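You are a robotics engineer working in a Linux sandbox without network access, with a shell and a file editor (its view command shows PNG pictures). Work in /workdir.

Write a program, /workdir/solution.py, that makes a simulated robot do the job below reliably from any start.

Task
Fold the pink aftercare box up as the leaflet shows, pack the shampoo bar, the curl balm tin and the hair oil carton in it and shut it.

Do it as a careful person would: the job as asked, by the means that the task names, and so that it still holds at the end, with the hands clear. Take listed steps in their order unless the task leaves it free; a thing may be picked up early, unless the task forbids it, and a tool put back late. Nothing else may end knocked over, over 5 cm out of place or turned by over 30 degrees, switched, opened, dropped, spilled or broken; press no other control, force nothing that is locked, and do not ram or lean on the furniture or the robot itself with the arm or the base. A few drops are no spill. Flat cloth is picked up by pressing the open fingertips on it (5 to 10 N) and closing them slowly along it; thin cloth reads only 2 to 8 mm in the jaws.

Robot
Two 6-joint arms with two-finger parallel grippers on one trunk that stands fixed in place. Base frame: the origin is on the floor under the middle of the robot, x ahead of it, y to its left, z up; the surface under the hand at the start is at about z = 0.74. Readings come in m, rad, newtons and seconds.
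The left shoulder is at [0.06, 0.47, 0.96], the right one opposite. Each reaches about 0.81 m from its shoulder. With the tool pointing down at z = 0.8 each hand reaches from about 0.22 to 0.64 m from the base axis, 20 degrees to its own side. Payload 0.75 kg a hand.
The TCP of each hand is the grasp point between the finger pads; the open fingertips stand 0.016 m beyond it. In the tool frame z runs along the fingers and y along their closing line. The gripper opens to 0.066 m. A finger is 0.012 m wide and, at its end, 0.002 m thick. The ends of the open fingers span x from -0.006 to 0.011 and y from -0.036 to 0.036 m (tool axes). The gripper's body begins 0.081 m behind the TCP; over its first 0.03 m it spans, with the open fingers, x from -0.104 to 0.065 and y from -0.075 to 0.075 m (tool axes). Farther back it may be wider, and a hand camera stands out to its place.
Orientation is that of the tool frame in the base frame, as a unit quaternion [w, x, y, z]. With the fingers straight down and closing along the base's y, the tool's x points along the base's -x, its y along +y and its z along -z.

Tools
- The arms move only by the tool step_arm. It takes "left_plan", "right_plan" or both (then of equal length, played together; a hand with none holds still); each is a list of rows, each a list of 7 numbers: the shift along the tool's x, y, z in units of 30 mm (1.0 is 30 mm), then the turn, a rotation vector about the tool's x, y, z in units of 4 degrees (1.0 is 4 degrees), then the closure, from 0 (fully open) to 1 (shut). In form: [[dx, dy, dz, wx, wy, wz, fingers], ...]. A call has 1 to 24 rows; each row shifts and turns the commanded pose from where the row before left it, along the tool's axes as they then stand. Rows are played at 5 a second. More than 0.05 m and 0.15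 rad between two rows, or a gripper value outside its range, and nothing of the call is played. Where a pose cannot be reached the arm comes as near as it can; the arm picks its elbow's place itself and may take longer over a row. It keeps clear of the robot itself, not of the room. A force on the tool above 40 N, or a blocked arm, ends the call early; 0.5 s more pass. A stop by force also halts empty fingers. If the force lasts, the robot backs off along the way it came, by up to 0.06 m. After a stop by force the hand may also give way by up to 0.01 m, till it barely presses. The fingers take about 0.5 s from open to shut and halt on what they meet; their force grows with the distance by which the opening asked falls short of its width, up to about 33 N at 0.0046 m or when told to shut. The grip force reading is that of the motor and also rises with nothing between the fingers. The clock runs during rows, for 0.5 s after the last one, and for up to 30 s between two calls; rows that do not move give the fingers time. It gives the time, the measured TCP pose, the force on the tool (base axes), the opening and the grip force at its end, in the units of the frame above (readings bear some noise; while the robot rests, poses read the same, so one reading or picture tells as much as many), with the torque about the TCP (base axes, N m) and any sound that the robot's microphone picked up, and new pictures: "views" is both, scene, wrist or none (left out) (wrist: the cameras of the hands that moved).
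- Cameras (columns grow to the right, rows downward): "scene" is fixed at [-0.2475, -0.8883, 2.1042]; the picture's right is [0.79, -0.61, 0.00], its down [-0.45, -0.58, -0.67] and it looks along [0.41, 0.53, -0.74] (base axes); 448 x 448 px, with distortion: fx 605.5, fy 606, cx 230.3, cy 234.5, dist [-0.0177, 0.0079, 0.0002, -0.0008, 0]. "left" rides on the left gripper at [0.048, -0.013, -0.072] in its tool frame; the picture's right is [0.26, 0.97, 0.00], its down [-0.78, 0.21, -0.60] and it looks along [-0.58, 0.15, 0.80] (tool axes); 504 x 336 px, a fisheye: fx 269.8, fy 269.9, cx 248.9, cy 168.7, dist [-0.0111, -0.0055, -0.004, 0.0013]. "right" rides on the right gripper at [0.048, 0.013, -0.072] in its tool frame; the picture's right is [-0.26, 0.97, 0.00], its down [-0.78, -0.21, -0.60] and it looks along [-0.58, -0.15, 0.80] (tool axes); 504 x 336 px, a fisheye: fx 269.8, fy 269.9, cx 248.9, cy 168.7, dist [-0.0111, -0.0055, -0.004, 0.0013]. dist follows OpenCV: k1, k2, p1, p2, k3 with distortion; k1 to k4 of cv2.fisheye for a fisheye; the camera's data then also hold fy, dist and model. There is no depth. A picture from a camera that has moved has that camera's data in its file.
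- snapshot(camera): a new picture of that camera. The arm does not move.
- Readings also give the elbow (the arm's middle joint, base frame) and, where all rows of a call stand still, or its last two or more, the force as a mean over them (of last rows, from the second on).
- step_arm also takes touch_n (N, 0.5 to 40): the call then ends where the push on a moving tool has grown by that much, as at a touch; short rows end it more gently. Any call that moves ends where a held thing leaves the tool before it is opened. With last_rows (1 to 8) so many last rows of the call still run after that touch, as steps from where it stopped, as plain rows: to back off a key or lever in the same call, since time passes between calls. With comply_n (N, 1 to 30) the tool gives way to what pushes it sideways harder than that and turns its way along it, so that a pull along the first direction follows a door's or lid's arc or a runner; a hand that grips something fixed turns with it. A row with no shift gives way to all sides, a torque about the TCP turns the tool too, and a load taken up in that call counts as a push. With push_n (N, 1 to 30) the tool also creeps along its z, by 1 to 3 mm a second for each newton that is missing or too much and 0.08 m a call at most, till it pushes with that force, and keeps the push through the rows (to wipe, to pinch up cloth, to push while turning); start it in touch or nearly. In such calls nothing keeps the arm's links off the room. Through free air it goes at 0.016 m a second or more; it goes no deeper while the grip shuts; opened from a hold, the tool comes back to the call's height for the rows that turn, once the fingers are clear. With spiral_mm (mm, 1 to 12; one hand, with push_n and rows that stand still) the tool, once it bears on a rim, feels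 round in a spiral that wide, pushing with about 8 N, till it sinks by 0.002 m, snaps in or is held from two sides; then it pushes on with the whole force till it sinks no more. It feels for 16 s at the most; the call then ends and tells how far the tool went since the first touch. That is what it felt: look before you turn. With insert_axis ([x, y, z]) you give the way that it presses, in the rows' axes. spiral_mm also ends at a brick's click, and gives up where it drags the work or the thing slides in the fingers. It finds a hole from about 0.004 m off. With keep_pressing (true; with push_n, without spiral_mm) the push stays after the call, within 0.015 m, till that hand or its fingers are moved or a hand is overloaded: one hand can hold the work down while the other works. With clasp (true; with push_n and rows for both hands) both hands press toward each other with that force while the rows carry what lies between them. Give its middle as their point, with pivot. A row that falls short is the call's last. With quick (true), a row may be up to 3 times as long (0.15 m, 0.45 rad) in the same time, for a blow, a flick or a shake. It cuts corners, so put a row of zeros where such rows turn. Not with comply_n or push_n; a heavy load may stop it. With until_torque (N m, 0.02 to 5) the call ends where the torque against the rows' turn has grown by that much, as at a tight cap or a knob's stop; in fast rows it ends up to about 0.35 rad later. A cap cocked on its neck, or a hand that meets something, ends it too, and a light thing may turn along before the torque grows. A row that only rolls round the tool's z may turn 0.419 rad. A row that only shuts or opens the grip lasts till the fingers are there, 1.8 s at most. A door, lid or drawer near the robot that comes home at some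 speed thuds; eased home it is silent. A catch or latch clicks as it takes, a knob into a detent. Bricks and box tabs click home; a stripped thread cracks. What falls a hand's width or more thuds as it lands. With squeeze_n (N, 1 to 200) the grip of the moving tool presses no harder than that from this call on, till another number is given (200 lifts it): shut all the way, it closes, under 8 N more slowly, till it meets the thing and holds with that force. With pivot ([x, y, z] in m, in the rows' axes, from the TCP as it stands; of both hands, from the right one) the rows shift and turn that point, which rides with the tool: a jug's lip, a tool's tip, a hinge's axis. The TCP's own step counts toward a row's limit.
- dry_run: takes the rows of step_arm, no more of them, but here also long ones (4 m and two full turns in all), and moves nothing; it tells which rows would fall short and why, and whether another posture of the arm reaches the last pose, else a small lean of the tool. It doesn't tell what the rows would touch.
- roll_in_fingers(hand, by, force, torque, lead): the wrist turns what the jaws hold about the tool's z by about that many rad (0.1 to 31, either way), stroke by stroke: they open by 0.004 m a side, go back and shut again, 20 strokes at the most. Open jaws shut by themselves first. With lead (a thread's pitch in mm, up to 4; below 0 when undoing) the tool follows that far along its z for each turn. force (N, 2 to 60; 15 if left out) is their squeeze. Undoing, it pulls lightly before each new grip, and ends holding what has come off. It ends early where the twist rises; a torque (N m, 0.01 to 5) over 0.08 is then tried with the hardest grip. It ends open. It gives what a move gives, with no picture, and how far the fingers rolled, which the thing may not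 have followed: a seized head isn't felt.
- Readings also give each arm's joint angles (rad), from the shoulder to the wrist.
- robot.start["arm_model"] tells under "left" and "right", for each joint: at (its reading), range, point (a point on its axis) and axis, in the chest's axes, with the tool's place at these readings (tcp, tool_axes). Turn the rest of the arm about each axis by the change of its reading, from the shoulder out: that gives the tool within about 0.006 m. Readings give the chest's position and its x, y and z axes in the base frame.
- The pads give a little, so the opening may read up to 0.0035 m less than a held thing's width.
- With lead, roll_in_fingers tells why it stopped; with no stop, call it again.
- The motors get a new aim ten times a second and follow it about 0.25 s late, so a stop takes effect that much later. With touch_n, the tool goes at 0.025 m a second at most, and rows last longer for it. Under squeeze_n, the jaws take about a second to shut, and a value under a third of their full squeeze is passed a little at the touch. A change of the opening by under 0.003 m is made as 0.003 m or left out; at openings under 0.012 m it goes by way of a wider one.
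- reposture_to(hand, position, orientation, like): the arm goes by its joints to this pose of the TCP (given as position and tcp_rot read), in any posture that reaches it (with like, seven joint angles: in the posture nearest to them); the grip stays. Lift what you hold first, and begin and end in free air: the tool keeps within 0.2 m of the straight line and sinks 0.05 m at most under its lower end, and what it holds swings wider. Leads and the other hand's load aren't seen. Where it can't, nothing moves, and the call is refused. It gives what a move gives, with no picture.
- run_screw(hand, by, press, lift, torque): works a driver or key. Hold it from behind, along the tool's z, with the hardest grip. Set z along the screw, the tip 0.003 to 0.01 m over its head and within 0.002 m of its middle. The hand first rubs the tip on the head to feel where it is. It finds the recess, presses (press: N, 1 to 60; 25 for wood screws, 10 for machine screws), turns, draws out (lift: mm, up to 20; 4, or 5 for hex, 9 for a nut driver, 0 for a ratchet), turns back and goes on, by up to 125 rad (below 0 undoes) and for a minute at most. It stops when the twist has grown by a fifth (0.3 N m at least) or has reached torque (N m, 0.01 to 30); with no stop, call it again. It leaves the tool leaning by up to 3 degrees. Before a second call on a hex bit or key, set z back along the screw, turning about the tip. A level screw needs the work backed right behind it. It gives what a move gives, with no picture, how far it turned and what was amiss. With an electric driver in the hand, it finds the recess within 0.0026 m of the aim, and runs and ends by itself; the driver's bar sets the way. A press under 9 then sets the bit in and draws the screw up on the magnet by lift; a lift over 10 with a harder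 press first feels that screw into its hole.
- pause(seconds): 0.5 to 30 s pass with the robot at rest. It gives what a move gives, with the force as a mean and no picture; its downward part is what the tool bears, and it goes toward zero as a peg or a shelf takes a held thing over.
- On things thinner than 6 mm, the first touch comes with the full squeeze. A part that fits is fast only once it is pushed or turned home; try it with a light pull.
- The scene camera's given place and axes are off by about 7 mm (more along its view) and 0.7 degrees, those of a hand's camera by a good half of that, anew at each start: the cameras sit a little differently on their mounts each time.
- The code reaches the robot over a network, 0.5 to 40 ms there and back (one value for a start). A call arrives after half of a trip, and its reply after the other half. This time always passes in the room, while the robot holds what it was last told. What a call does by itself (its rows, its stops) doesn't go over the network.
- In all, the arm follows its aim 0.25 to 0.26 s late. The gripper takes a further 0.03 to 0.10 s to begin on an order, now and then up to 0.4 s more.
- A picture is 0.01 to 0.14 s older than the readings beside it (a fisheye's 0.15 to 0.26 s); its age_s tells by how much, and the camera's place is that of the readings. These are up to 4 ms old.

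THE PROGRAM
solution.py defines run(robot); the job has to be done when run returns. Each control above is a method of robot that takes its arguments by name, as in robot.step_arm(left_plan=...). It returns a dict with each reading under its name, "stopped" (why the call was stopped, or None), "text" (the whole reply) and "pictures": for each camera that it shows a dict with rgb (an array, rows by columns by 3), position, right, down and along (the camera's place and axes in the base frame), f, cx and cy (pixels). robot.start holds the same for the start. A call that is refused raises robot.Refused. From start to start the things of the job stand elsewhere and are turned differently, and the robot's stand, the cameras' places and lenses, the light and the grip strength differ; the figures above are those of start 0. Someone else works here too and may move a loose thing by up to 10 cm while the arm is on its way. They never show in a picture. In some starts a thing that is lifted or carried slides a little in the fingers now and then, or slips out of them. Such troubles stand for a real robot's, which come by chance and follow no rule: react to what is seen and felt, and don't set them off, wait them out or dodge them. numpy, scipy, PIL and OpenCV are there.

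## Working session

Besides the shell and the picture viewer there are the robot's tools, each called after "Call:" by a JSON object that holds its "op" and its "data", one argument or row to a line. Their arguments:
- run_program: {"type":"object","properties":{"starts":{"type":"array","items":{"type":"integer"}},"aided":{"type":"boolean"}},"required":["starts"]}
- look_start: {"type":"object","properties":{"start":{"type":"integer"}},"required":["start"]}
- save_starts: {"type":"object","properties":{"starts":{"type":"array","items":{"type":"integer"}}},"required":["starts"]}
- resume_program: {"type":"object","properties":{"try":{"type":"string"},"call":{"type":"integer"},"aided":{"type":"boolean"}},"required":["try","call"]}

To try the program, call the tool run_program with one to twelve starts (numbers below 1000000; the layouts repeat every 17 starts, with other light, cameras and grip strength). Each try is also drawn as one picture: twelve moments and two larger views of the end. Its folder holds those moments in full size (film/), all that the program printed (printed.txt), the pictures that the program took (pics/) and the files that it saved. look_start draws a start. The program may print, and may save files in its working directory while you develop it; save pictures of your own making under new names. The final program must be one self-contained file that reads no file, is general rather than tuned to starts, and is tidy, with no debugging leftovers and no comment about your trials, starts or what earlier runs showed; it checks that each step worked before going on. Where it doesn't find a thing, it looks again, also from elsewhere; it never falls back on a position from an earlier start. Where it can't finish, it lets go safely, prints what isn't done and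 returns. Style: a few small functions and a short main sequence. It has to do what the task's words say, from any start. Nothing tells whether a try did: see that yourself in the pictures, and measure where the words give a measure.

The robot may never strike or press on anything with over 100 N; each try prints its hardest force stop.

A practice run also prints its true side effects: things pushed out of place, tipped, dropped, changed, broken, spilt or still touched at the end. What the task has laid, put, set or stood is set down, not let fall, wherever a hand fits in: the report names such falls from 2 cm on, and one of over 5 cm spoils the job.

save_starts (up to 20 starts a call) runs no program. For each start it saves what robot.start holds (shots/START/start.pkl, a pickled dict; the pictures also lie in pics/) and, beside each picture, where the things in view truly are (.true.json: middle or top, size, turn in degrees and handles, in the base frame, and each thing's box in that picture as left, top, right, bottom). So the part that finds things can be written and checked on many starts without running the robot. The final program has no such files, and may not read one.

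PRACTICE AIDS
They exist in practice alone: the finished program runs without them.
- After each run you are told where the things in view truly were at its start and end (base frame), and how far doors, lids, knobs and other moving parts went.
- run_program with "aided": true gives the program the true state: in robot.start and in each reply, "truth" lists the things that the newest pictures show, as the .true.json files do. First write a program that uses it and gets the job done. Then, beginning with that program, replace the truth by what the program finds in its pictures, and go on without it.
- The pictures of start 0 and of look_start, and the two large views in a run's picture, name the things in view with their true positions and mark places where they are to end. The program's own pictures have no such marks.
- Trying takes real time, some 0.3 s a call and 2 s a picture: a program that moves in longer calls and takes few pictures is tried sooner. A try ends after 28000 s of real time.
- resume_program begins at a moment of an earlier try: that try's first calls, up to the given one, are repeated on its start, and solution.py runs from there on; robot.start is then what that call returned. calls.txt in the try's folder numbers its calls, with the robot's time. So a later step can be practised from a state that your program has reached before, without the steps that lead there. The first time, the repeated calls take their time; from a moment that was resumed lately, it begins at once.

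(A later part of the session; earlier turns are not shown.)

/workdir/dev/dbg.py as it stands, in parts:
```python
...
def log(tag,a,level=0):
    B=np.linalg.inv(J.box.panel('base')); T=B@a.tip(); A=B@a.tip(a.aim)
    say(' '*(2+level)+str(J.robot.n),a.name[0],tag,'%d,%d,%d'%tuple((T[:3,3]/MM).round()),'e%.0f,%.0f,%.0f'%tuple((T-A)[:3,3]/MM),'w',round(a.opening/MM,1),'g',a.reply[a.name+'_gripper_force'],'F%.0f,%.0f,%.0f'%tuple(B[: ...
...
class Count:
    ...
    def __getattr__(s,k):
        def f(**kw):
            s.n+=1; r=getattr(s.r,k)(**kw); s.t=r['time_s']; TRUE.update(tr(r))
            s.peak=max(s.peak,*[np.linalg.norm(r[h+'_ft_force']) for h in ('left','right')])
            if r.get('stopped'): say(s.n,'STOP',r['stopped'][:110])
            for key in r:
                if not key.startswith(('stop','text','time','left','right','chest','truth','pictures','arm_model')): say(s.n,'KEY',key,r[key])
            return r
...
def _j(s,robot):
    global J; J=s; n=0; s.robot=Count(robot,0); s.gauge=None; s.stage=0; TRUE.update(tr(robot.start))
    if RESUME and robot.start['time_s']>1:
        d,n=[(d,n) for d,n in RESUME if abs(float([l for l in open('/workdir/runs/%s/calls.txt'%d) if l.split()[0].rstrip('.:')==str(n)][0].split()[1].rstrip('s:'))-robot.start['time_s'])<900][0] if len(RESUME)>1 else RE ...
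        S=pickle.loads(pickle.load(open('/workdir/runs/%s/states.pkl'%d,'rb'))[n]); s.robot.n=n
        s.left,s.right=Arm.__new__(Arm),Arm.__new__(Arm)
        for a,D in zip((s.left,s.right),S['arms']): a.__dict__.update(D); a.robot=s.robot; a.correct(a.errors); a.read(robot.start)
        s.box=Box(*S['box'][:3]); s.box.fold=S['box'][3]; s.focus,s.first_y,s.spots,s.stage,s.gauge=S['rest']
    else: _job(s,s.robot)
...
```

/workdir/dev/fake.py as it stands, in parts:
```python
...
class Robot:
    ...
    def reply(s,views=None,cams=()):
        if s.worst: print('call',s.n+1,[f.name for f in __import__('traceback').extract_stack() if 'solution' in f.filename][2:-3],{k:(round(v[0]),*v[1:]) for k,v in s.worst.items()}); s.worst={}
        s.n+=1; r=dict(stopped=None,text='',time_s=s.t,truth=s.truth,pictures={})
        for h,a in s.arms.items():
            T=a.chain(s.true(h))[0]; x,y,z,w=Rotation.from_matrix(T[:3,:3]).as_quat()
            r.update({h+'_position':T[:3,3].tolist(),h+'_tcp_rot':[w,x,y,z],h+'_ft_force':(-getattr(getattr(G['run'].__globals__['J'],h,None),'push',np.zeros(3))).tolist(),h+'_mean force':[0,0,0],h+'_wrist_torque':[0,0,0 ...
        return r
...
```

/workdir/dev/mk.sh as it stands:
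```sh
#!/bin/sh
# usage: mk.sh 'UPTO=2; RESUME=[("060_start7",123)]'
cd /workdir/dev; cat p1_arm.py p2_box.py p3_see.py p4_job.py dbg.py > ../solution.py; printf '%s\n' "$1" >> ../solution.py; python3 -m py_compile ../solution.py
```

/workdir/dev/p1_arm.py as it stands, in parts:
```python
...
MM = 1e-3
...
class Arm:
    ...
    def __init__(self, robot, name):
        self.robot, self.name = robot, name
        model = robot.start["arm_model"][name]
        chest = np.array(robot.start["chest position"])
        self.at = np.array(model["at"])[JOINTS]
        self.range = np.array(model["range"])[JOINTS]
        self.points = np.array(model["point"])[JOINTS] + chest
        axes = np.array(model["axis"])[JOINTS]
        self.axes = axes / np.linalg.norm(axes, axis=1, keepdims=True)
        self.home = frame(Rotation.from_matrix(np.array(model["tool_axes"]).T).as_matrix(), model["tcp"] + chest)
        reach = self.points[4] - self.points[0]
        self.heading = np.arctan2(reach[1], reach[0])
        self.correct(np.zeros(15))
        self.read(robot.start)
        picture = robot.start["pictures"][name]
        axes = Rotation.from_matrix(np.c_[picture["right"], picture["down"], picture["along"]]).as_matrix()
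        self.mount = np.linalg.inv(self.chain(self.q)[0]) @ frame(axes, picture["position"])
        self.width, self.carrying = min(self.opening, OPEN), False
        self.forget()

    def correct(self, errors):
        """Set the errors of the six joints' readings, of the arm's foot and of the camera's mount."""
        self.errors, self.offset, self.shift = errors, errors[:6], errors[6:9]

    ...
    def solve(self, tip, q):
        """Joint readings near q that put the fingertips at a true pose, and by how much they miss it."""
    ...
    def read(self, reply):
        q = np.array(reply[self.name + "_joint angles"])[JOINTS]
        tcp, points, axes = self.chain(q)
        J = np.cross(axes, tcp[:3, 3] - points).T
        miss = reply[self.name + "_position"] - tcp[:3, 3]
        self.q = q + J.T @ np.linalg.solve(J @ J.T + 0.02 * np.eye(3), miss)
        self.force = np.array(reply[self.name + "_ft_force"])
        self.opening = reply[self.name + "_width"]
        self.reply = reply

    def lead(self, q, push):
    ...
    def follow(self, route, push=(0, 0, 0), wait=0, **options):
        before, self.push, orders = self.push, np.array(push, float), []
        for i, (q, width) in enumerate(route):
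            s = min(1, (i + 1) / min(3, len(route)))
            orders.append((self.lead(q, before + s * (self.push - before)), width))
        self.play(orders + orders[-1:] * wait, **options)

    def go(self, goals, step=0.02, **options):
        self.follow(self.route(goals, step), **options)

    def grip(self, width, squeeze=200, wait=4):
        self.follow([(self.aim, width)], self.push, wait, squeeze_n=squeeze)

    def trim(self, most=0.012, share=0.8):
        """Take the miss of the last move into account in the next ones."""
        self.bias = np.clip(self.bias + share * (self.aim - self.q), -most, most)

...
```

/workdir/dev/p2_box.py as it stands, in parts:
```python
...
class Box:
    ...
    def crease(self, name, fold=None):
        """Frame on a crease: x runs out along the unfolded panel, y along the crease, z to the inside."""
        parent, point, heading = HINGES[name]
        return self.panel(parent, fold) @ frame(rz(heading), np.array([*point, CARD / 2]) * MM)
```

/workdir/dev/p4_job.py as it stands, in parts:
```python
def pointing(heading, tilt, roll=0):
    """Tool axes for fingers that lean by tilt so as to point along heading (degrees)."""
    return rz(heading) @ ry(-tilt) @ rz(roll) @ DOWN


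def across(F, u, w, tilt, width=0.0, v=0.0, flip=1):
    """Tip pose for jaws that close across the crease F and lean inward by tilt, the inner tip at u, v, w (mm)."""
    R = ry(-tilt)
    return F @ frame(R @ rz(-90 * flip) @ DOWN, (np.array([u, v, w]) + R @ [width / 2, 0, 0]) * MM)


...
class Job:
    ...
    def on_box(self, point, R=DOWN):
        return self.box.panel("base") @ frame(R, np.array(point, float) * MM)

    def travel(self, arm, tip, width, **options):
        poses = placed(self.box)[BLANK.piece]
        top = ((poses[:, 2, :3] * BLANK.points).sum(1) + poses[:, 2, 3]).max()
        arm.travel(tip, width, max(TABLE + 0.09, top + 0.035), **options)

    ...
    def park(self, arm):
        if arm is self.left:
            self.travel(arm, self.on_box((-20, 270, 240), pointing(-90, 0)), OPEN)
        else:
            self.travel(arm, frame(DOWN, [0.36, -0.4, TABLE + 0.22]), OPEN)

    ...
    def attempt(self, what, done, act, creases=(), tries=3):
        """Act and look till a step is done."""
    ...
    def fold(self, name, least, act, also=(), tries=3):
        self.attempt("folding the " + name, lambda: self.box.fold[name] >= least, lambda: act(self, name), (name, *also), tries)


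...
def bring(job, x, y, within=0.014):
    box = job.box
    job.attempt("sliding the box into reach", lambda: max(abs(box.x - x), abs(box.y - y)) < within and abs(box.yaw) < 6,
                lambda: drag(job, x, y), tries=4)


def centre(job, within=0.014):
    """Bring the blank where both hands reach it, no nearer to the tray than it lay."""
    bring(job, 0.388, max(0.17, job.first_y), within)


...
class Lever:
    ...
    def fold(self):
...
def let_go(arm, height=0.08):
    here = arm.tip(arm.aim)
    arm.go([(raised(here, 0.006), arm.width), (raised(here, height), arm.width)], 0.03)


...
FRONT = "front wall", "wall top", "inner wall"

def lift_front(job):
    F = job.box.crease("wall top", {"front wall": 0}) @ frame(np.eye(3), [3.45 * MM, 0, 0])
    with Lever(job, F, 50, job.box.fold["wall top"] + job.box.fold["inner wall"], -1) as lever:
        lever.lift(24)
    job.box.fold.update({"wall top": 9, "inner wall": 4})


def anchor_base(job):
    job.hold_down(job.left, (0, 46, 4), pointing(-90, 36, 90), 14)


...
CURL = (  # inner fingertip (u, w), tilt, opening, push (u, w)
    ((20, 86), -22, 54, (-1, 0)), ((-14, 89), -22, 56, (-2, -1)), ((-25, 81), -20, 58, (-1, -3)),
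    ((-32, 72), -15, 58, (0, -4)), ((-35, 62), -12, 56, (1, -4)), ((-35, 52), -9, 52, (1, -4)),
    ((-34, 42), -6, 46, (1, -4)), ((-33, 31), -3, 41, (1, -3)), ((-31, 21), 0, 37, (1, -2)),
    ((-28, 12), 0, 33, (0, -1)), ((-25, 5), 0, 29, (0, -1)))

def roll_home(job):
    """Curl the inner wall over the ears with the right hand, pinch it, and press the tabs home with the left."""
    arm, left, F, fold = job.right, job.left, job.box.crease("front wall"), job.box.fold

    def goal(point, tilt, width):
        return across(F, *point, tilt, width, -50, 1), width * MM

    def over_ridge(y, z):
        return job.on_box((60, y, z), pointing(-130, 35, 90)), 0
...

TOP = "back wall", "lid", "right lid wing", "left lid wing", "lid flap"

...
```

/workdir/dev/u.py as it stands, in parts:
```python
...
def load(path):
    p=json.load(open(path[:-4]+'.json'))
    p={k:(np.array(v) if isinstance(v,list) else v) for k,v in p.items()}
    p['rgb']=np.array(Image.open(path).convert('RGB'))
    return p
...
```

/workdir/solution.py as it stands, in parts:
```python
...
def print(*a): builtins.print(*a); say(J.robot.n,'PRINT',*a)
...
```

View /tmp/a.png

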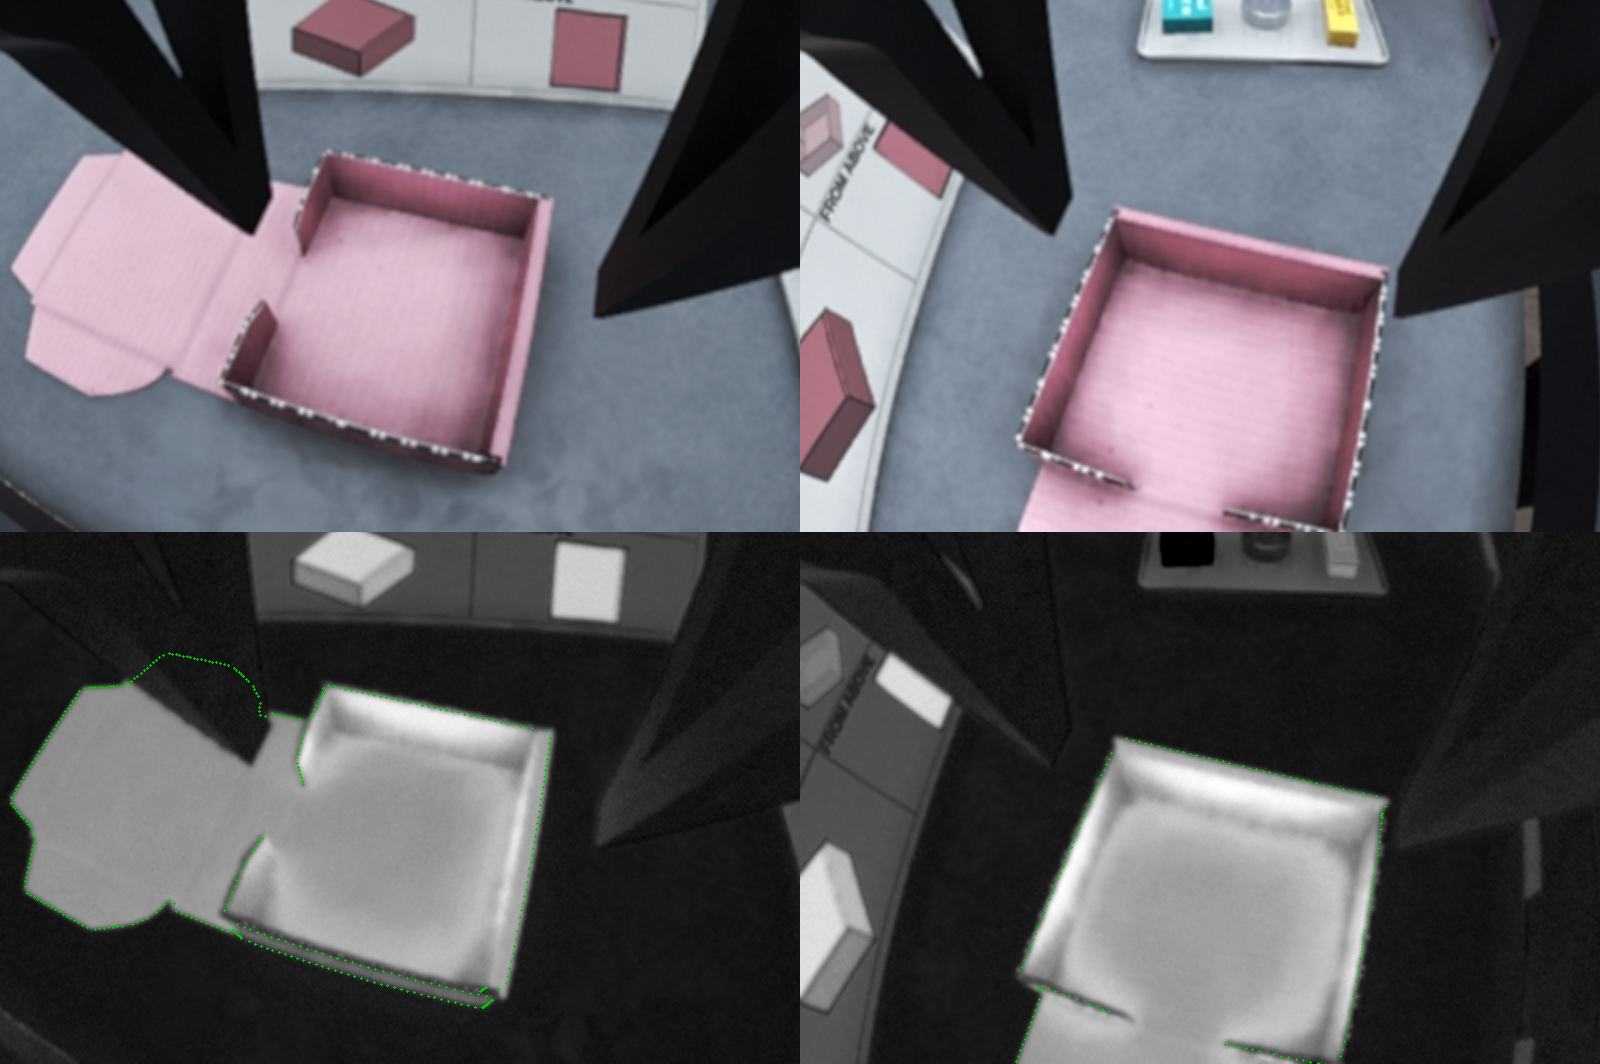

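```bash
cd /workdir/dev && python3 - <<'E'
s=open('p1_arm.py').read()
s=s.replace("        self.correct(np.zeros(15))\n        self.read(robot.start)","        self.correct(np.zeros(15))\n        self.clicks = 0\n        self.read(robot.start)")
s=s.replace("        self.reply = reply\n","        self.clicks += str(reply.get(\"heard\")).count(\"click\")\n        self.reply = reply\n")
open('p1_arm.py','w').write(s)
s=open('p4_job.py').read()
old=s[s.index("def roll_home"):s.index('TOP = "back wall"')]
new='''def press_ridge(job):
    """Press on the top of the rolled wall till its tabs click into the base."""
    arm = job.left

    def over(y, z):
        return job.on_box((60, y, z), pointing(-130, 35, 90)), 0

    let_go(arm, 0.085)
    arm.go([over(0, 90), over(-70.5, 80)], 0.025)
    for z, step in ((64, 0.01), (55, 0.004)):
        arm.trim()
        arm.go([over(-70.5, z)], step)
    for newtons in (12, 20, 28):
        if not job.latched():
            arm.follow([(arm.aim, 0)], (0, 0, -newtons), wait=3)
            log("press", arm)
    arm.go([over(-70.5, 62), over(-70.5, 80), over(10, 90)], 0.025)


def roll_home(job):
    """Curl the inner wall over the ears with the right hand and pinch it at its foot, so that the tabs find their slots."""
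    near_tray(job)
    arm, F = job.right, job.box.crease("front wall")

    def goal(point, tilt, width):
        return across(F, *point, tilt, width, -50, 1), width * MM

    anchor_base(job)
    job.travel(arm, *goal((115, 90), -22, 30))
    arm.go([goal((90, 64), -22, 40)], 0.015)
    arm.trim()
    for point, tilt, width, push in CURL:
        arm.go([goal(point, tilt, width)], 0.005, push=F[:3, :3] @ [push[0], 0, push[1]])
        log("curl %d %d" % point, arm)
    arm.follow([(arm.solve(goal((-8.4, 5), 0, 10)[0], arm.aim)[0], 0)], (0, 0, -2), wait=7, squeeze_n=30)
    log("pinch", arm)
    arm.grip(0, 8)
    log("eased", arm)
    press_ridge(job)
    arm.go([goal((-20, 8), 0, 28), goal((-58, 20), 0, 66), goal((-58, 80), 0, 66)], 0.01, squeeze_n=200)
    log("off", arm)
    job.box.fold.update(zip(FRONT, (90, 80, 100)))
    job.box.fold.update({"right side": 89, "left side": 89, "right front ear": 90, "left front ear": 90})
    job.park(arm)


def near_tray(job):
    """Bring the box, its front now off the table, nearer to the right arm."""
    bring(job, 0.372, max(0.075, job.first_y - 0.125))


def fold_front(job):
    fold, job.focus = job.box.fold, -30
    job.attempt("lifting the front's edge", lambda: sum(fold[name] for name in FRONT) > 8, lambda: lift_front(job), FRONT[1:], 5)
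    job.fold("front wall", 20, raise_front, FRONT[1:])
    job.attempt("rolling the front wall in", lambda: job.latched() and fold["front wall"] > 83, lambda: roll_home(job), FRONT[:1])


'''
s=s.replace(old,new)
s=s.replace('''def lift_front(job):
''','''def lift_front(job):
    centre(job, 0.02)
''')
s=s.replace('''    def travel(self, arm, tip, width, **options):
        poses''','''    def latched(self):
        return self.left.clicks + self.right.clicks > 0

    def travel(self, arm, tip, width, **options):
        poses''')
open('p4_job.py','w').write(s)
d=open('dbg.py').read()
d=d.replace("a.__dict__.update(D);","a.clicks=0; a.__dict__.update(D);")
open('dbg.py','w').write(d)
f=open('fake.py').read()
f=f.replace("r=dict(stopped=None,","r=dict(heard='click' if any(f.f_code.co_name=='press_ridge' for f,_ in __import__('traceback').walk_stack(None)) else None,stopped=None,")
open('fake.py','w').write(f)
d=open('dbg.py').read()
d=d.replace("if not key.startswith(('stop',","if r[key] and not key.startswith(('stop',").replace("if r[key] and not key.startswith(('stop','text','time','left','right','chest','truth','pictures','arm_model')):","if not key.startswith(('stop','text','time','left','right','chest','truth','pictures','arm_model')) and r[key]:")
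open('dbg.py','w').write(d)
E
./mk.sh '' && FAST=1 python3 fake.py 7 && ./mk.sh 'UPTO=4; RESUME=[("061_start7",400)]'
```

```text
ok 572 calls 996 s
```

Call:
{"op": "resume_program", "data": {
  "try": "061_start7",
  "call": 400,
  "aided": true
}}

```text
start 7: the program ran to its end; ended at 967 s after 176 calls; force stops 0; side effects: none; picture: runs/063_start7/film.png
truly, at the start (base frame, m): pink aftercare box middle [0.379, 0.065, 0.741], turned 5.0 degrees; shampoo bar middle [0.49, -0.268, 0.754], turned 107.0 degrees; pink aftercare box inside top [0.379, 0.067, 0.743], turned 5.0 degrees; curl balm tin middle [0.414, -0.286, 0.754], turned 95.0 degrees; hair oil carton middle [0.343, -0.302, 0.754], turned 100.0 degrees; pink aftercare box left side middle [0.273, 0.056, 0.741], turned to -0.0 degrees (shut 90.0, open 0.0); pink aftercare box back wall middle [0.37, 0.166, 0.741], turned to -0.0 degrees (shut 90.0, open 0.0); pink aftercare box left back ear middle [0.265, 0.156, 0.741], turned to 0.0 degrees (shut 90.0, open 0.0); pink aftercare box front wall middle [0.388, -0.036, 0.741], turned to -0.0 degrees (shut 90.0, open 0.0); pink aftercare box right side middle [0.485, 0.075, 0.741], turned to -0.0 degrees (shut 90.0, open 0.0); pink aftercare box left front ear middle [0.283, -0.046, 0.741], turned to -0.0 degrees (shut 90.0, open 0.0); pink aftercare box wall top middle [0.391, -0.064, 0.741], turned to -0.0 degrees (shut 90.0, open 0.0); pink aftercare box right back ear middle [0.476, 0.175, 0.741], turned to 0.0 degrees (shut 90.0, open 0.0); goods tray middle [0.417, -0.285, 0.745], turned 103.0 degrees; pink aftercare box inner wall middle [0.393, -0.091, 0.741], turned to 0.0 degrees (shut 90.0, open 0.0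); pink aftercare box right front ear middle [0.494, -0.028, 0.741], turned to -0.0 degrees (shut 90.0, open 0.0)
truly, at the end (base frame, m): pink aftercare box middle [0.383, 0.071, 0.741], turned -2.0 degrees; shampoo bar middle [0.49, -0.268, 0.754], turned 107.0 degrees; pink aftercare box inside top [0.384, 0.073, 0.743], turned -2.0 degrees; curl balm tin middle [0.414, -0.286, 0.754], turned 95.0 degrees; hair oil carton middle [0.343, -0.302, 0.754], turned 100.0 degrees; pink aftercare box lid flap middle [0.392, 0.299, 0.871], turned to 71.6 degrees (shut 90.0, open 0.0); pink aftercare box left lid wing middle [0.312, 0.241, 0.828], turned to 90.0 degrees (shut 90.0, open 0.0); pink aftercare box lid middle [0.39, 0.247, 0.811], turned to 0.2 degrees (shut 90.0, open 0.0); pink aftercare box right lid wing middle [0.467, 0.236, 0.828], turned to 88.1 degrees (shut 90.0, open 0.0); goods tray middle [0.417, -0.285, 0.745], turned 103.0 degrees; pink aftercare box back wall middle [0.387, 0.168, 0.756], turned to 34.9 degrees (shut 90.0, open 0.0); pink aftercare box left back ear middle [0.332, 0.146, 0.766], turned to 90.8 degrees (shut 90.0, open 0.0); pink aftercare box right back ear middle [0.44, 0.143, 0.766], turned to 90.1 degrees (shut 90.0, open 0.0); pink aftercare box left side middle [0.302, 0.074, 0.766], turned to 89.5 degrees (shut 90.0, open 0.0); pink aftercare box right side middle [0.465, 0.069, 0.766], turned to 89.3 degrees (shut 90.0, open 0.0); pink aftercare box wall top middle [0.381, -0.002, 0.791], turned to 81.2 degrees (shut 90.0, open 0.0)
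truly, parts that move: pink aftercare box left side turns from 90 (shut) to 0 (open) degrees: -0 at the start, -0 to 90.2 on the way, 89.5 at the end; pink aftercare box back wall turns from 90 (shut) to 0 (open) degrees: -0 at the start, -1.2 to 90.5 on the way, 34.9 at the end; pink aftercare box left back ear turns from 90 (shut) to 0 (open) degrees: 0 at the start, 0 to 91.1 on the way, 90.8 at the end; pink aftercare box front wall turns from 90 (shut) to 0 (open) degrees: -0 at the start, -0 to 90.6 on the way, 89.5 at the end; pink aftercare box right side turns from 90 (shut) to 0 (open) degrees: -0 at the start, -0 to 90.2 on the way, 89.3 at the end; pink aftercare box left front ear turns from 90 (shut) to 0 (open) degrees: -0 at the start, -0 to 92.3 on the way, 89.6 at the end; pink aftercare box wall top turns from 90 (shut) to 0 (open) degrees: -0 at the start, -0 to 97.6 on the way, 81.2 at the end; pink aftercare box right back ear turns from 90 (shut) to 0 (open) degrees: 0 at the start, 0 to 90.3 on the way, 90.1 at the end
```

```bash
cd /workdir/dev && sh lg | cut -c1-170 | grep -v curl | head -120
```

```text
400 STAGE fold_front t0 real 1
  407 l holds 0,45,2 e0,-1,-2 w 0.0 g 26.3 F-3,3,16 (379 71 0 y-2 t0) rsi:86 lsi:87 rfe:88 rbe:90 lfe:89 lbe:91 fw:44 wt:19
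421 STOP stopped in row 2 (right hand): the held thing left the tool; the commanded pose is now the measured one
  423 r pinch -47,-69,9 e3,4,3 w 8.4 g 18.6 F1,1,0 (382 76 1 y-2 t0) wt:71 iw:109
  424 r eased -47,-69,9 e3,4,3 w 8.4 g 19.3 F-1,0,-0 (382 76 1 y-2 t0)
  429 l press 61,-68,53 e1,2,-2 w 0.0 g 25.5 F6,-5,14 (382 75 1 y-2 t0)
  430 l press 61,-68,52 e1,2,-3 w 0.0 g 25.7 F-8,5,21 (382 75 1 y-2 t0) wt:74 iw:106
431 KEY heard click, click
  431 l press 62,-68,51 e2,2,-4 w 0.0 g 25.9 F-10,6,28 (382 75 1 y-2 t0) wt:81 iw:100
  433 r off -47,-49,90 e3,3,8 w 65.9 g 0.1 F-0,1,-3 (382 75 1 y-2 t0)
439 LOOK t713 q0.90 (378 79 -2) err 1 -0 0.6 fw:89 peak 30
439 STAGE fold_lid t713 real 69
  447 r holds -32,-76,20 e-2,-3,-4 w 8.5 g 21.3 F-3,-4,8 (382 73 1 y-2 t0)
  454 l under 2,267,23 e2,1,-1 w 65.9 g 0.0 F3,1,-3 (383 72 9 y-2 t6)
  457 l raised 0,9,232 e0,-1,1 w 65.9 g 0.8 F-4,4,1 (383 72 2 y-2 t1) bw:90 li:12 lf:2
463 LOOK t752 q0.68 (378 77 -2) err 1 1 0.1 bw:36 li:0 rlw:0 llw:0 lf:0 peak 11
  468 l pinched 108,204,92 e-2,-1,-3 w 2.1 g 20.0 F3,0,1 (383 72 0 y-2 t0) li:0
  470 l turned 50,198,105 e2,3,-2 w 2.8 g 22.1 F1,-0,1 (382 73 1 y-1 t0) li:-4 rlw:146 lf:-17
476 LOOK t786 q0.65 (378 78 -2) err 1 2 0.4 bw:35 li:0 rlw:78 lf:0[-5] peak 9
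  481 l pinched -112,206,93 e-2,-0,1 w 2.1 g 20.0 F0,1,2 (383 72 0 y-2 t0) li:-0 lf:-5
  483 l turned -49,198,105 e-1,0,0 w 2.2 g 20.9 F-5,1,2 (382 73 0 y-2 t0) li:1 rlw:79 llw:147 lf:-11
489 LOOK t817 q0.76 (378 78 -2) err 0 1 0.4 bw:34 li:0[-3] llw:80 lf:0[-5] peak 9
  494 l pinched -1,250,118 e-1,-1,-0 w 2.0 g 20.5 F0,1,0 (383 73 0 y-2 t0) li:-1 llw:79 lf:0
  496 l turned -3,254,13 e-3,-1,-1 w 2.1 g 20.5 F-4,3,5 (382 73 0 y-2 t0) bw:0 lf:136
503 LOOK t848 q0.76 (377 78 -2) err 0 1 0.4 bw:0[3] li:0 lf:74 peak 9
   512 l jaws 17 64 62,208,11 e-2,1,-2 w 65.9 g 1.6 F-6,1,19 (383 73 0 y-2 t0) lf:73
   513 l jaws 35 55 59,207,18 e3,-0,-1 w 55.2 g 0.1 F-7,3,17 (384 72 0 y-3 t0) rlw:100
   514 l jaws 35 38 55,207,14 e7,0,0 w 39.6 g 0.1 F4,-1,5 (384 72 0 y-3 t0) rlw:118
   515 l jaws 35 26 51,208,11 e7,1,0 w 27.7 g 0.2 F6,-2,6 (384 72 0 y-3 t0) rlw:137
   516 l jaws 35 16 47,209,8 e7,2,-0 w 16.8 g 1.0 F2,0,8 (383 73 0 y-2 t0) rlw:155
  517 l flat 47,209,8 e7,2,-0 w 16.7 g 0.5 F4,-1,8 (383 73 0 y-2 t0)
   518 l jaws 35 20 48,209,8 e6,2,-1 w 20.0 g 0.1 F3,-1,8 (383 73 0 y-2 t0) rlw:150
  520 l off 71,207,62 e5,0,-2 w 64.0 g 0.1 F2,0,-3 (382 73 0 y-1 t0) rlw:88
525 LOOK t882 q0.85 (377 78 -1) err 0 1 0.2 bw:0 li:0 rlw:89 peak 25
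   533 l jaws 17 64 -65,208,11 e-1,1,-2 w 63.1 g 0.2 F-3,0,21 (382 73 1 y-1 t0)
   534 l jaws 35 55 -58,208,18 e-3,1,-1 w 55.4 g 0.1 F-5,-1,24 (382 73 1 y-1 t0) llw:93
   535 l jaws 35 38 -51,208,13 e-3,1,-1 w 36.7 g 0.0 F-5,-0,23 (382 73 1 y-1 t0) llw:119
   536 l jaws 35 26 -48,208,9 e-5,1,-1 w 24.5 g 0.1 F-6,-1,24 (382 73 1 y-1 t0) llw:142
   537 l jaws 35 16 -46,208,7 e-6,1,-1 w 15.8 g 0.1 F-7,0,25 (382 73 1 y-1 t0) llw:158
  538 l flat -46,208,7 e-6,1,-1 w 15.7 g 0.0 F-7,-1,24 (382 73 1 y-1 t0)
   539 l jaws 35 19 -47,208,8 e-6,1,-1 w 18.3 g 0.0 F-5,1,15 (382 73 1 y-1 t0) llw:153
  541 l off -67,210,63 e-1,3,-1 w 64.5 g 0.1 F0,1,-4 (383 72 0 y-2 t0) llw:90
546 LOOK t916 q0.81 (377 77 -2) err 0 1 0.4 rbe:88[90] wt:79[82] bw:0 li:0 llw:91 peak 26
  553 l under 0,225,24 e0,0,-1 w 64.5 g 0.2 F-2,1,2 (383 72 9 y-2 t6) bw:2
  556 l raised 0,20,190 e0,-0,-1 w 64.5 g 0.7 F-4,4,0 (383 71 1 y-2 t0) li:15
563 LOOK t945 q0.88 (379 76 -2) err 2 1 0.3 rbe:88[90] wt:79[82] bw:35 li:0 peak 13
572 LOOK t963 q0.91 (379 76 -2) err 2 1 0.3 peak 6
```

```bash
cd /workdir/dev
python3 - <<'E'
s=open('p4_job.py').read()
s=s.replace('''    arm.grip(0, 8)
    log("eased", arm)
''','''    arm.grip(0.014, wait=1)
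    arm.grip(0, 7, wait=6)
    log("eased", arm)
''')
open('p4_job.py','w').write(s)
E
./mk.sh 'RESUME=[("063_start7",572)]'; grep -c . ../runs/063_start7/calls.txt; python3 -c "
import pickle; S=pickle.load(open('/workdir/runs/063_start7/states.pkl','rb')); print({k:pickle.loads(v)['rest'][3] for k,v in S.items()})"; echo 'STEPS[4]=lambda job:0' >> ../solution.py
```

```text
576
{400: 3, 439: 4, 463: 4, 476: 4, 489: 4, 503: 4, 525: 4, 546: 4, 563: 4, 572: 4}
```

Call:
{"op": "resume_program", "data": {
  "try": "063_start7",
  "call": 572,
  "aided": true
}}

```text
start 7: the program ran to its end; ended at 1123 s after 94 calls; force stops 0; side effects: none; picture: runs/064_start7/film.png
truly, at the start (base frame, m): pink aftercare box middle [0.379, 0.065, 0.741], turned 5.0 degrees; shampoo bar middle [0.49, -0.268, 0.754], turned 107.0 degrees; pink aftercare box inside top [0.379, 0.067, 0.743], turned 5.0 degrees; curl balm tin middle [0.414, -0.286, 0.754], turned 95.0 degrees; hair oil carton middle [0.343, -0.302, 0.754], turned 100.0 degrees; pink aftercare box left side middle [0.273, 0.056, 0.741], turned to -0.0 degrees (shut 90.0, open 0.0); pink aftercare box back wall middle [0.37, 0.166, 0.741], turned to -0.0 degrees (shut 90.0, open 0.0); pink aftercare box left back ear middle [0.265, 0.156, 0.741], turned to 0.0 degrees (shut 90.0, open 0.0); pink aftercare box front wall middle [0.388, -0.036, 0.741], turned to -0.0 degrees (shut 90.0, open 0.0); pink aftercare box right side middle [0.485, 0.075, 0.741], turned to -0.0 degrees (shut 90.0, open 0.0); pink aftercare box left front ear middle [0.283, -0.046, 0.741], turned to -0.0 degrees (shut 90.0, open 0.0); pink aftercare box wall top middle [0.391, -0.064, 0.741], turned to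 -0.0 degrees (shut 90.0, open 0.0); pink aftercare box right back ear middle [0.476, 0.175, 0.741], turned to 0.0 degrees (shut 90.0, open 0.0); goods tray middle [0.417, -0.285, 0.745], turned 103.0 degrees; pink aftercare box inner wall middle [0.393, -0.091, 0.741], turned to 0.0 degrees (shut 90.0, open 0.0); pink aftercare box right front ear middle [0.494, -0.028, 0.741], turned to -0.0 degrees (shut 90.0, open 0.0)
truly, at the end (base frame, m): pink aftercare box middle [0.383, 0.066, 0.741], turned 0.0 degrees; goods tray middle [0.417, -0.285, 0.745], turned 103.0 degrees; pink aftercare box back wall middle [0.383, 0.144, 0.766], turned to 87.9 degrees (shut 90.0, open 0.0); pink aftercare box lid middle [0.383, 0.073, 0.787], turned to 94.6 degrees (shut 90.0, open 0.0); pink aftercare box left lid wing middle [0.306, 0.071, 0.768], turned to 89.6 degrees (shut 90.0, open 0.0); pink aftercare box left side middle [0.302, 0.066, 0.766], turned to 89.6 degrees (shut 90.0, open 0.0); pink aftercare box right side middle [0.465, 0.066, 0.766], turned to 89.7 degrees (shut 90.0, open 0.0); pink aftercare box wall top middle [0.383, -0.007, 0.791], turned to 81.4 degrees (shut 90.0, open 0.0); pink aftercare box inner wall middle [0.383, -0.003, 0.767], turned to 97.7 degrees (shut 90.0, open 0.0); pink aftercare box front wall middle [0.383, -0.01, 0.766], turned to 89.5 degrees (shut 90.0, open 0.0); box leaflet middle [0.681, 0.088, 0.873], turned -79.0 degrees
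truly, parts that move: pink aftercare box left side turns from 90 (shut) to 0 (open) degrees: -0 at the start, -0 to 90.2 on the way, 89.6 at the end; pink aftercare box back wall turns from 90 (shut) to 0 (open) degrees: -0 at the start, -1.2 to 90.5 on the way, 87.9 at the end; pink aftercare box left back ear turns from 90 (shut) to 0 (open) degrees: 0 at the start, 0 to 91.1 on the way, 89.4 at the end; pink aftercare box front wall turns from 90 (shut) to 0 (open) degrees: -0 at the start, -0 to 90.6 on the way, 89.5 at the end; pink aftercare box right side turns from 90 (shut) to 0 (open) degrees: -0 at the start, -0 to 90.2 on the way, 89.7 at the end; pink aftercare box left front ear turns from 90 (shut) to 0 (open) degrees: -0 at the start, -0 to 92.3 on the way, 89.6 at the end; pink aftercare box wall top turns from 90 (shut) to 0 (open) degrees: -0 at the start, -0 to 97.6 on the way, 81.4 at the end; pink aftercare box right back ear turns from 90 (shut) to 0 (open) degrees: 0 at the start, 0 to 90.3 on the way, 90.2 at the end
```

```bash
cd /workdir/dev && sh lg | cut -c1-170 | head -120
```

```text
572 STAGE pack t0 real 334
574 GOOD shampoo bar box frame 121 -335 109 true 118 -335 z13 109 tilt 0
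576 GOOD shampoo bar box frame 116 -334 109 true 118 -335 z13 109 tilt 0
  579 r at 116,-334,13 e-1,0,0 w 65.5 g 0.0 F-0,-1,3 (383 71 0 y-2 t0) rbe:90 lbe:91 fw:90 wt:81 iw:98 bw:35 rlw:88 llw:90 lf:72
  580 r gripped 116,-334,13 e-1,1,-0 w 47.5 g 9.0 F1,0,4 (383 71 0 y-2 t0)
  585 r put -29,-21,12 e1,0,-0 w 47.5 g 9.3 F-1,2,7 (384 72 0 y-2 t0) rsi:89 lsi:90 lfe:90
590 GOOD shampoo bar box frame -24 -23 1 true -26 -17 z12 179 tilt 0
   ring 0.61 0.17
593 GOOD curl balm tin box frame 38 -358 1 true 31 -349 z13 95 tilt 0
   ring 0.71 0.22
595 GOOD curl balm tin box frame 43 -354 1 true 31 -349 z13 95 tilt 0
  598 r at 43,-354,14 e0,0,1 w 65.5 g 0.1 F-3,-2,2 (382 64 0 y0 t0) bw:33
  599 r gripped 45,-353,14 e2,2,1 w 49.1 g 4.4 F-2,0,2 (382 64 0 y0 t0)
  604 r put -22,35,12 e0,-0,-0 w 49.0 g 4.5 F-4,-8,6 (382 64 0 y0 t0)
   ring 0.60 0.30
609 GOOD curl balm tin box frame -31 22 1 true -22 36 z12 107 tilt 0
612 GOOD hair oil carton box frame -26 -376 102 true -34 -367 z13 100 tilt 0
614 GOOD hair oil carton box frame -31 -375 102 true -34 -367 z13 100 tilt 0
  617 r at -34,-376,12 e-3,0,-1 w 51.9 g 0.1 F-2,-1,3 (378 65 0 y0 t0)
  618 r gripped -33,-376,12 e-2,-0,-1 w 27.2 g 7.2 F-1,-1,2 (378 65 0 y0 t0)
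  623 r put 40,6,15 e-1,4,3 w 27.2 g 7.1 F-1,-2,6 (379 65 0 y0 t0)
628 GOOD hair oil carton box frame 44 9 88 true 41 11 z12 88 tilt 0
635 LOOK t1073 q0.77 (379 70 1) err 2 1 0.9 wt:78[81] rlw:93[88] lf:32[72] peak 13
635 STAGE shut t1073 real 409
  641 r holds -17,-72,55 e-1,1,1 w 0.0 g 22.8 F-3,-4,8 (384 66 0 y1 t0)
  644 l over -10,-16,125 e2,-0,1 w 40.3 g 0.1 F2,0,3 (384 66 0 y1 t0) bw:90 li:52
  647 r pushed -13,-50,111 e3,1,1 w 0.0 g 22.6 F-4,-7,1 (384 63 0 y0 t0) bw:88 li:55 lf:109
  648 l both -11,-23,108 e1,0,2 w 33.3 g 0.1 F-2,4,2 (384 63 0 y0 t0) li:66 lf:112
  648 r both -16,-56,89 e0,2,2 w 0.0 g 23.1 F1,-1,1 (384 63 0 y0 t0)
  649 l both -10,-27,95 e2,-1,4 w 27.3 g 0.1 F-1,2,3 (384 63 0 y0 t0) bw:87 li:74
  649 r both -15,-59,70 e1,2,2 w 0.0 g 23.0 F0,0,3 (384 63 0 y0 t0)
  650 l both -11,-29,83 e1,-1,3 w 23.9 g 0.1 F-2,3,4 (384 65 0 y0 t0) li:81 lf:109
  650 r both -16,-60,55 e-0,1,0 w 0.0 g 22.8 F1,-0,1 (384 65 0 y0 t0)
  654 l pressed -13,-29,56 e-1,1,-4 w 23.7 g 0.0 F3,-2,5 (383 66 0 y0 t0) bw:88 li:94 lf:85
662 LOOK t1115 q0.88 (380 71 0) err 2 1 0.4 wt:78[81] bw:86 li:94 rlw:70[88] llw:99[90] lf:48[85] peak 18
```

View /workdir/runs/064_start7/film.png

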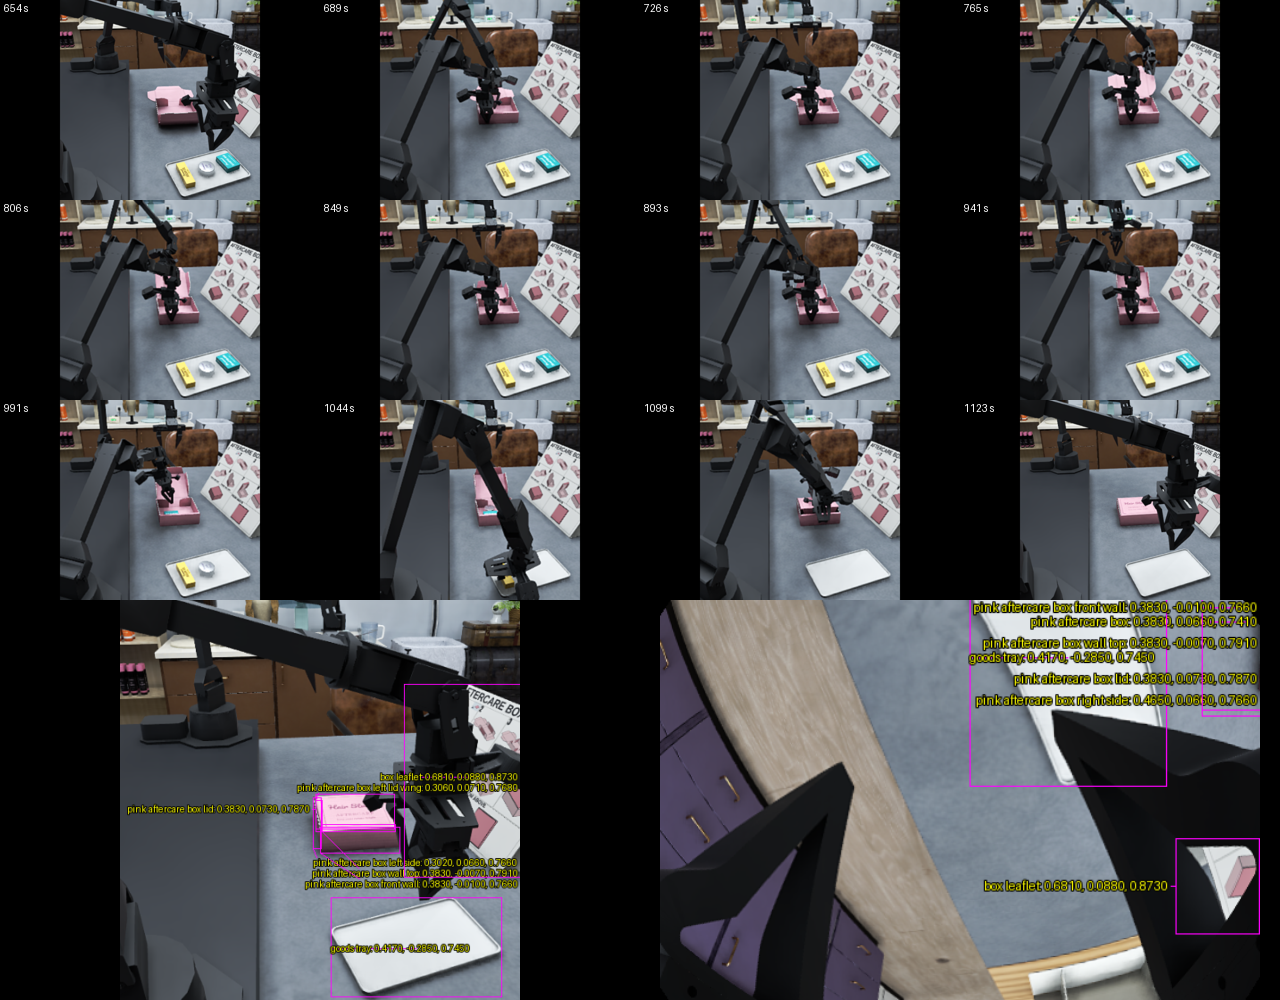

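```bash
cd /workdir/dev && for f in p1_arm p2_box p3_see p4_job dbg fake; do cp $f.py bak/${f}_064.py; done; cat ../runs/064_start7/printed.txt | head
```

```text
(no output)
```

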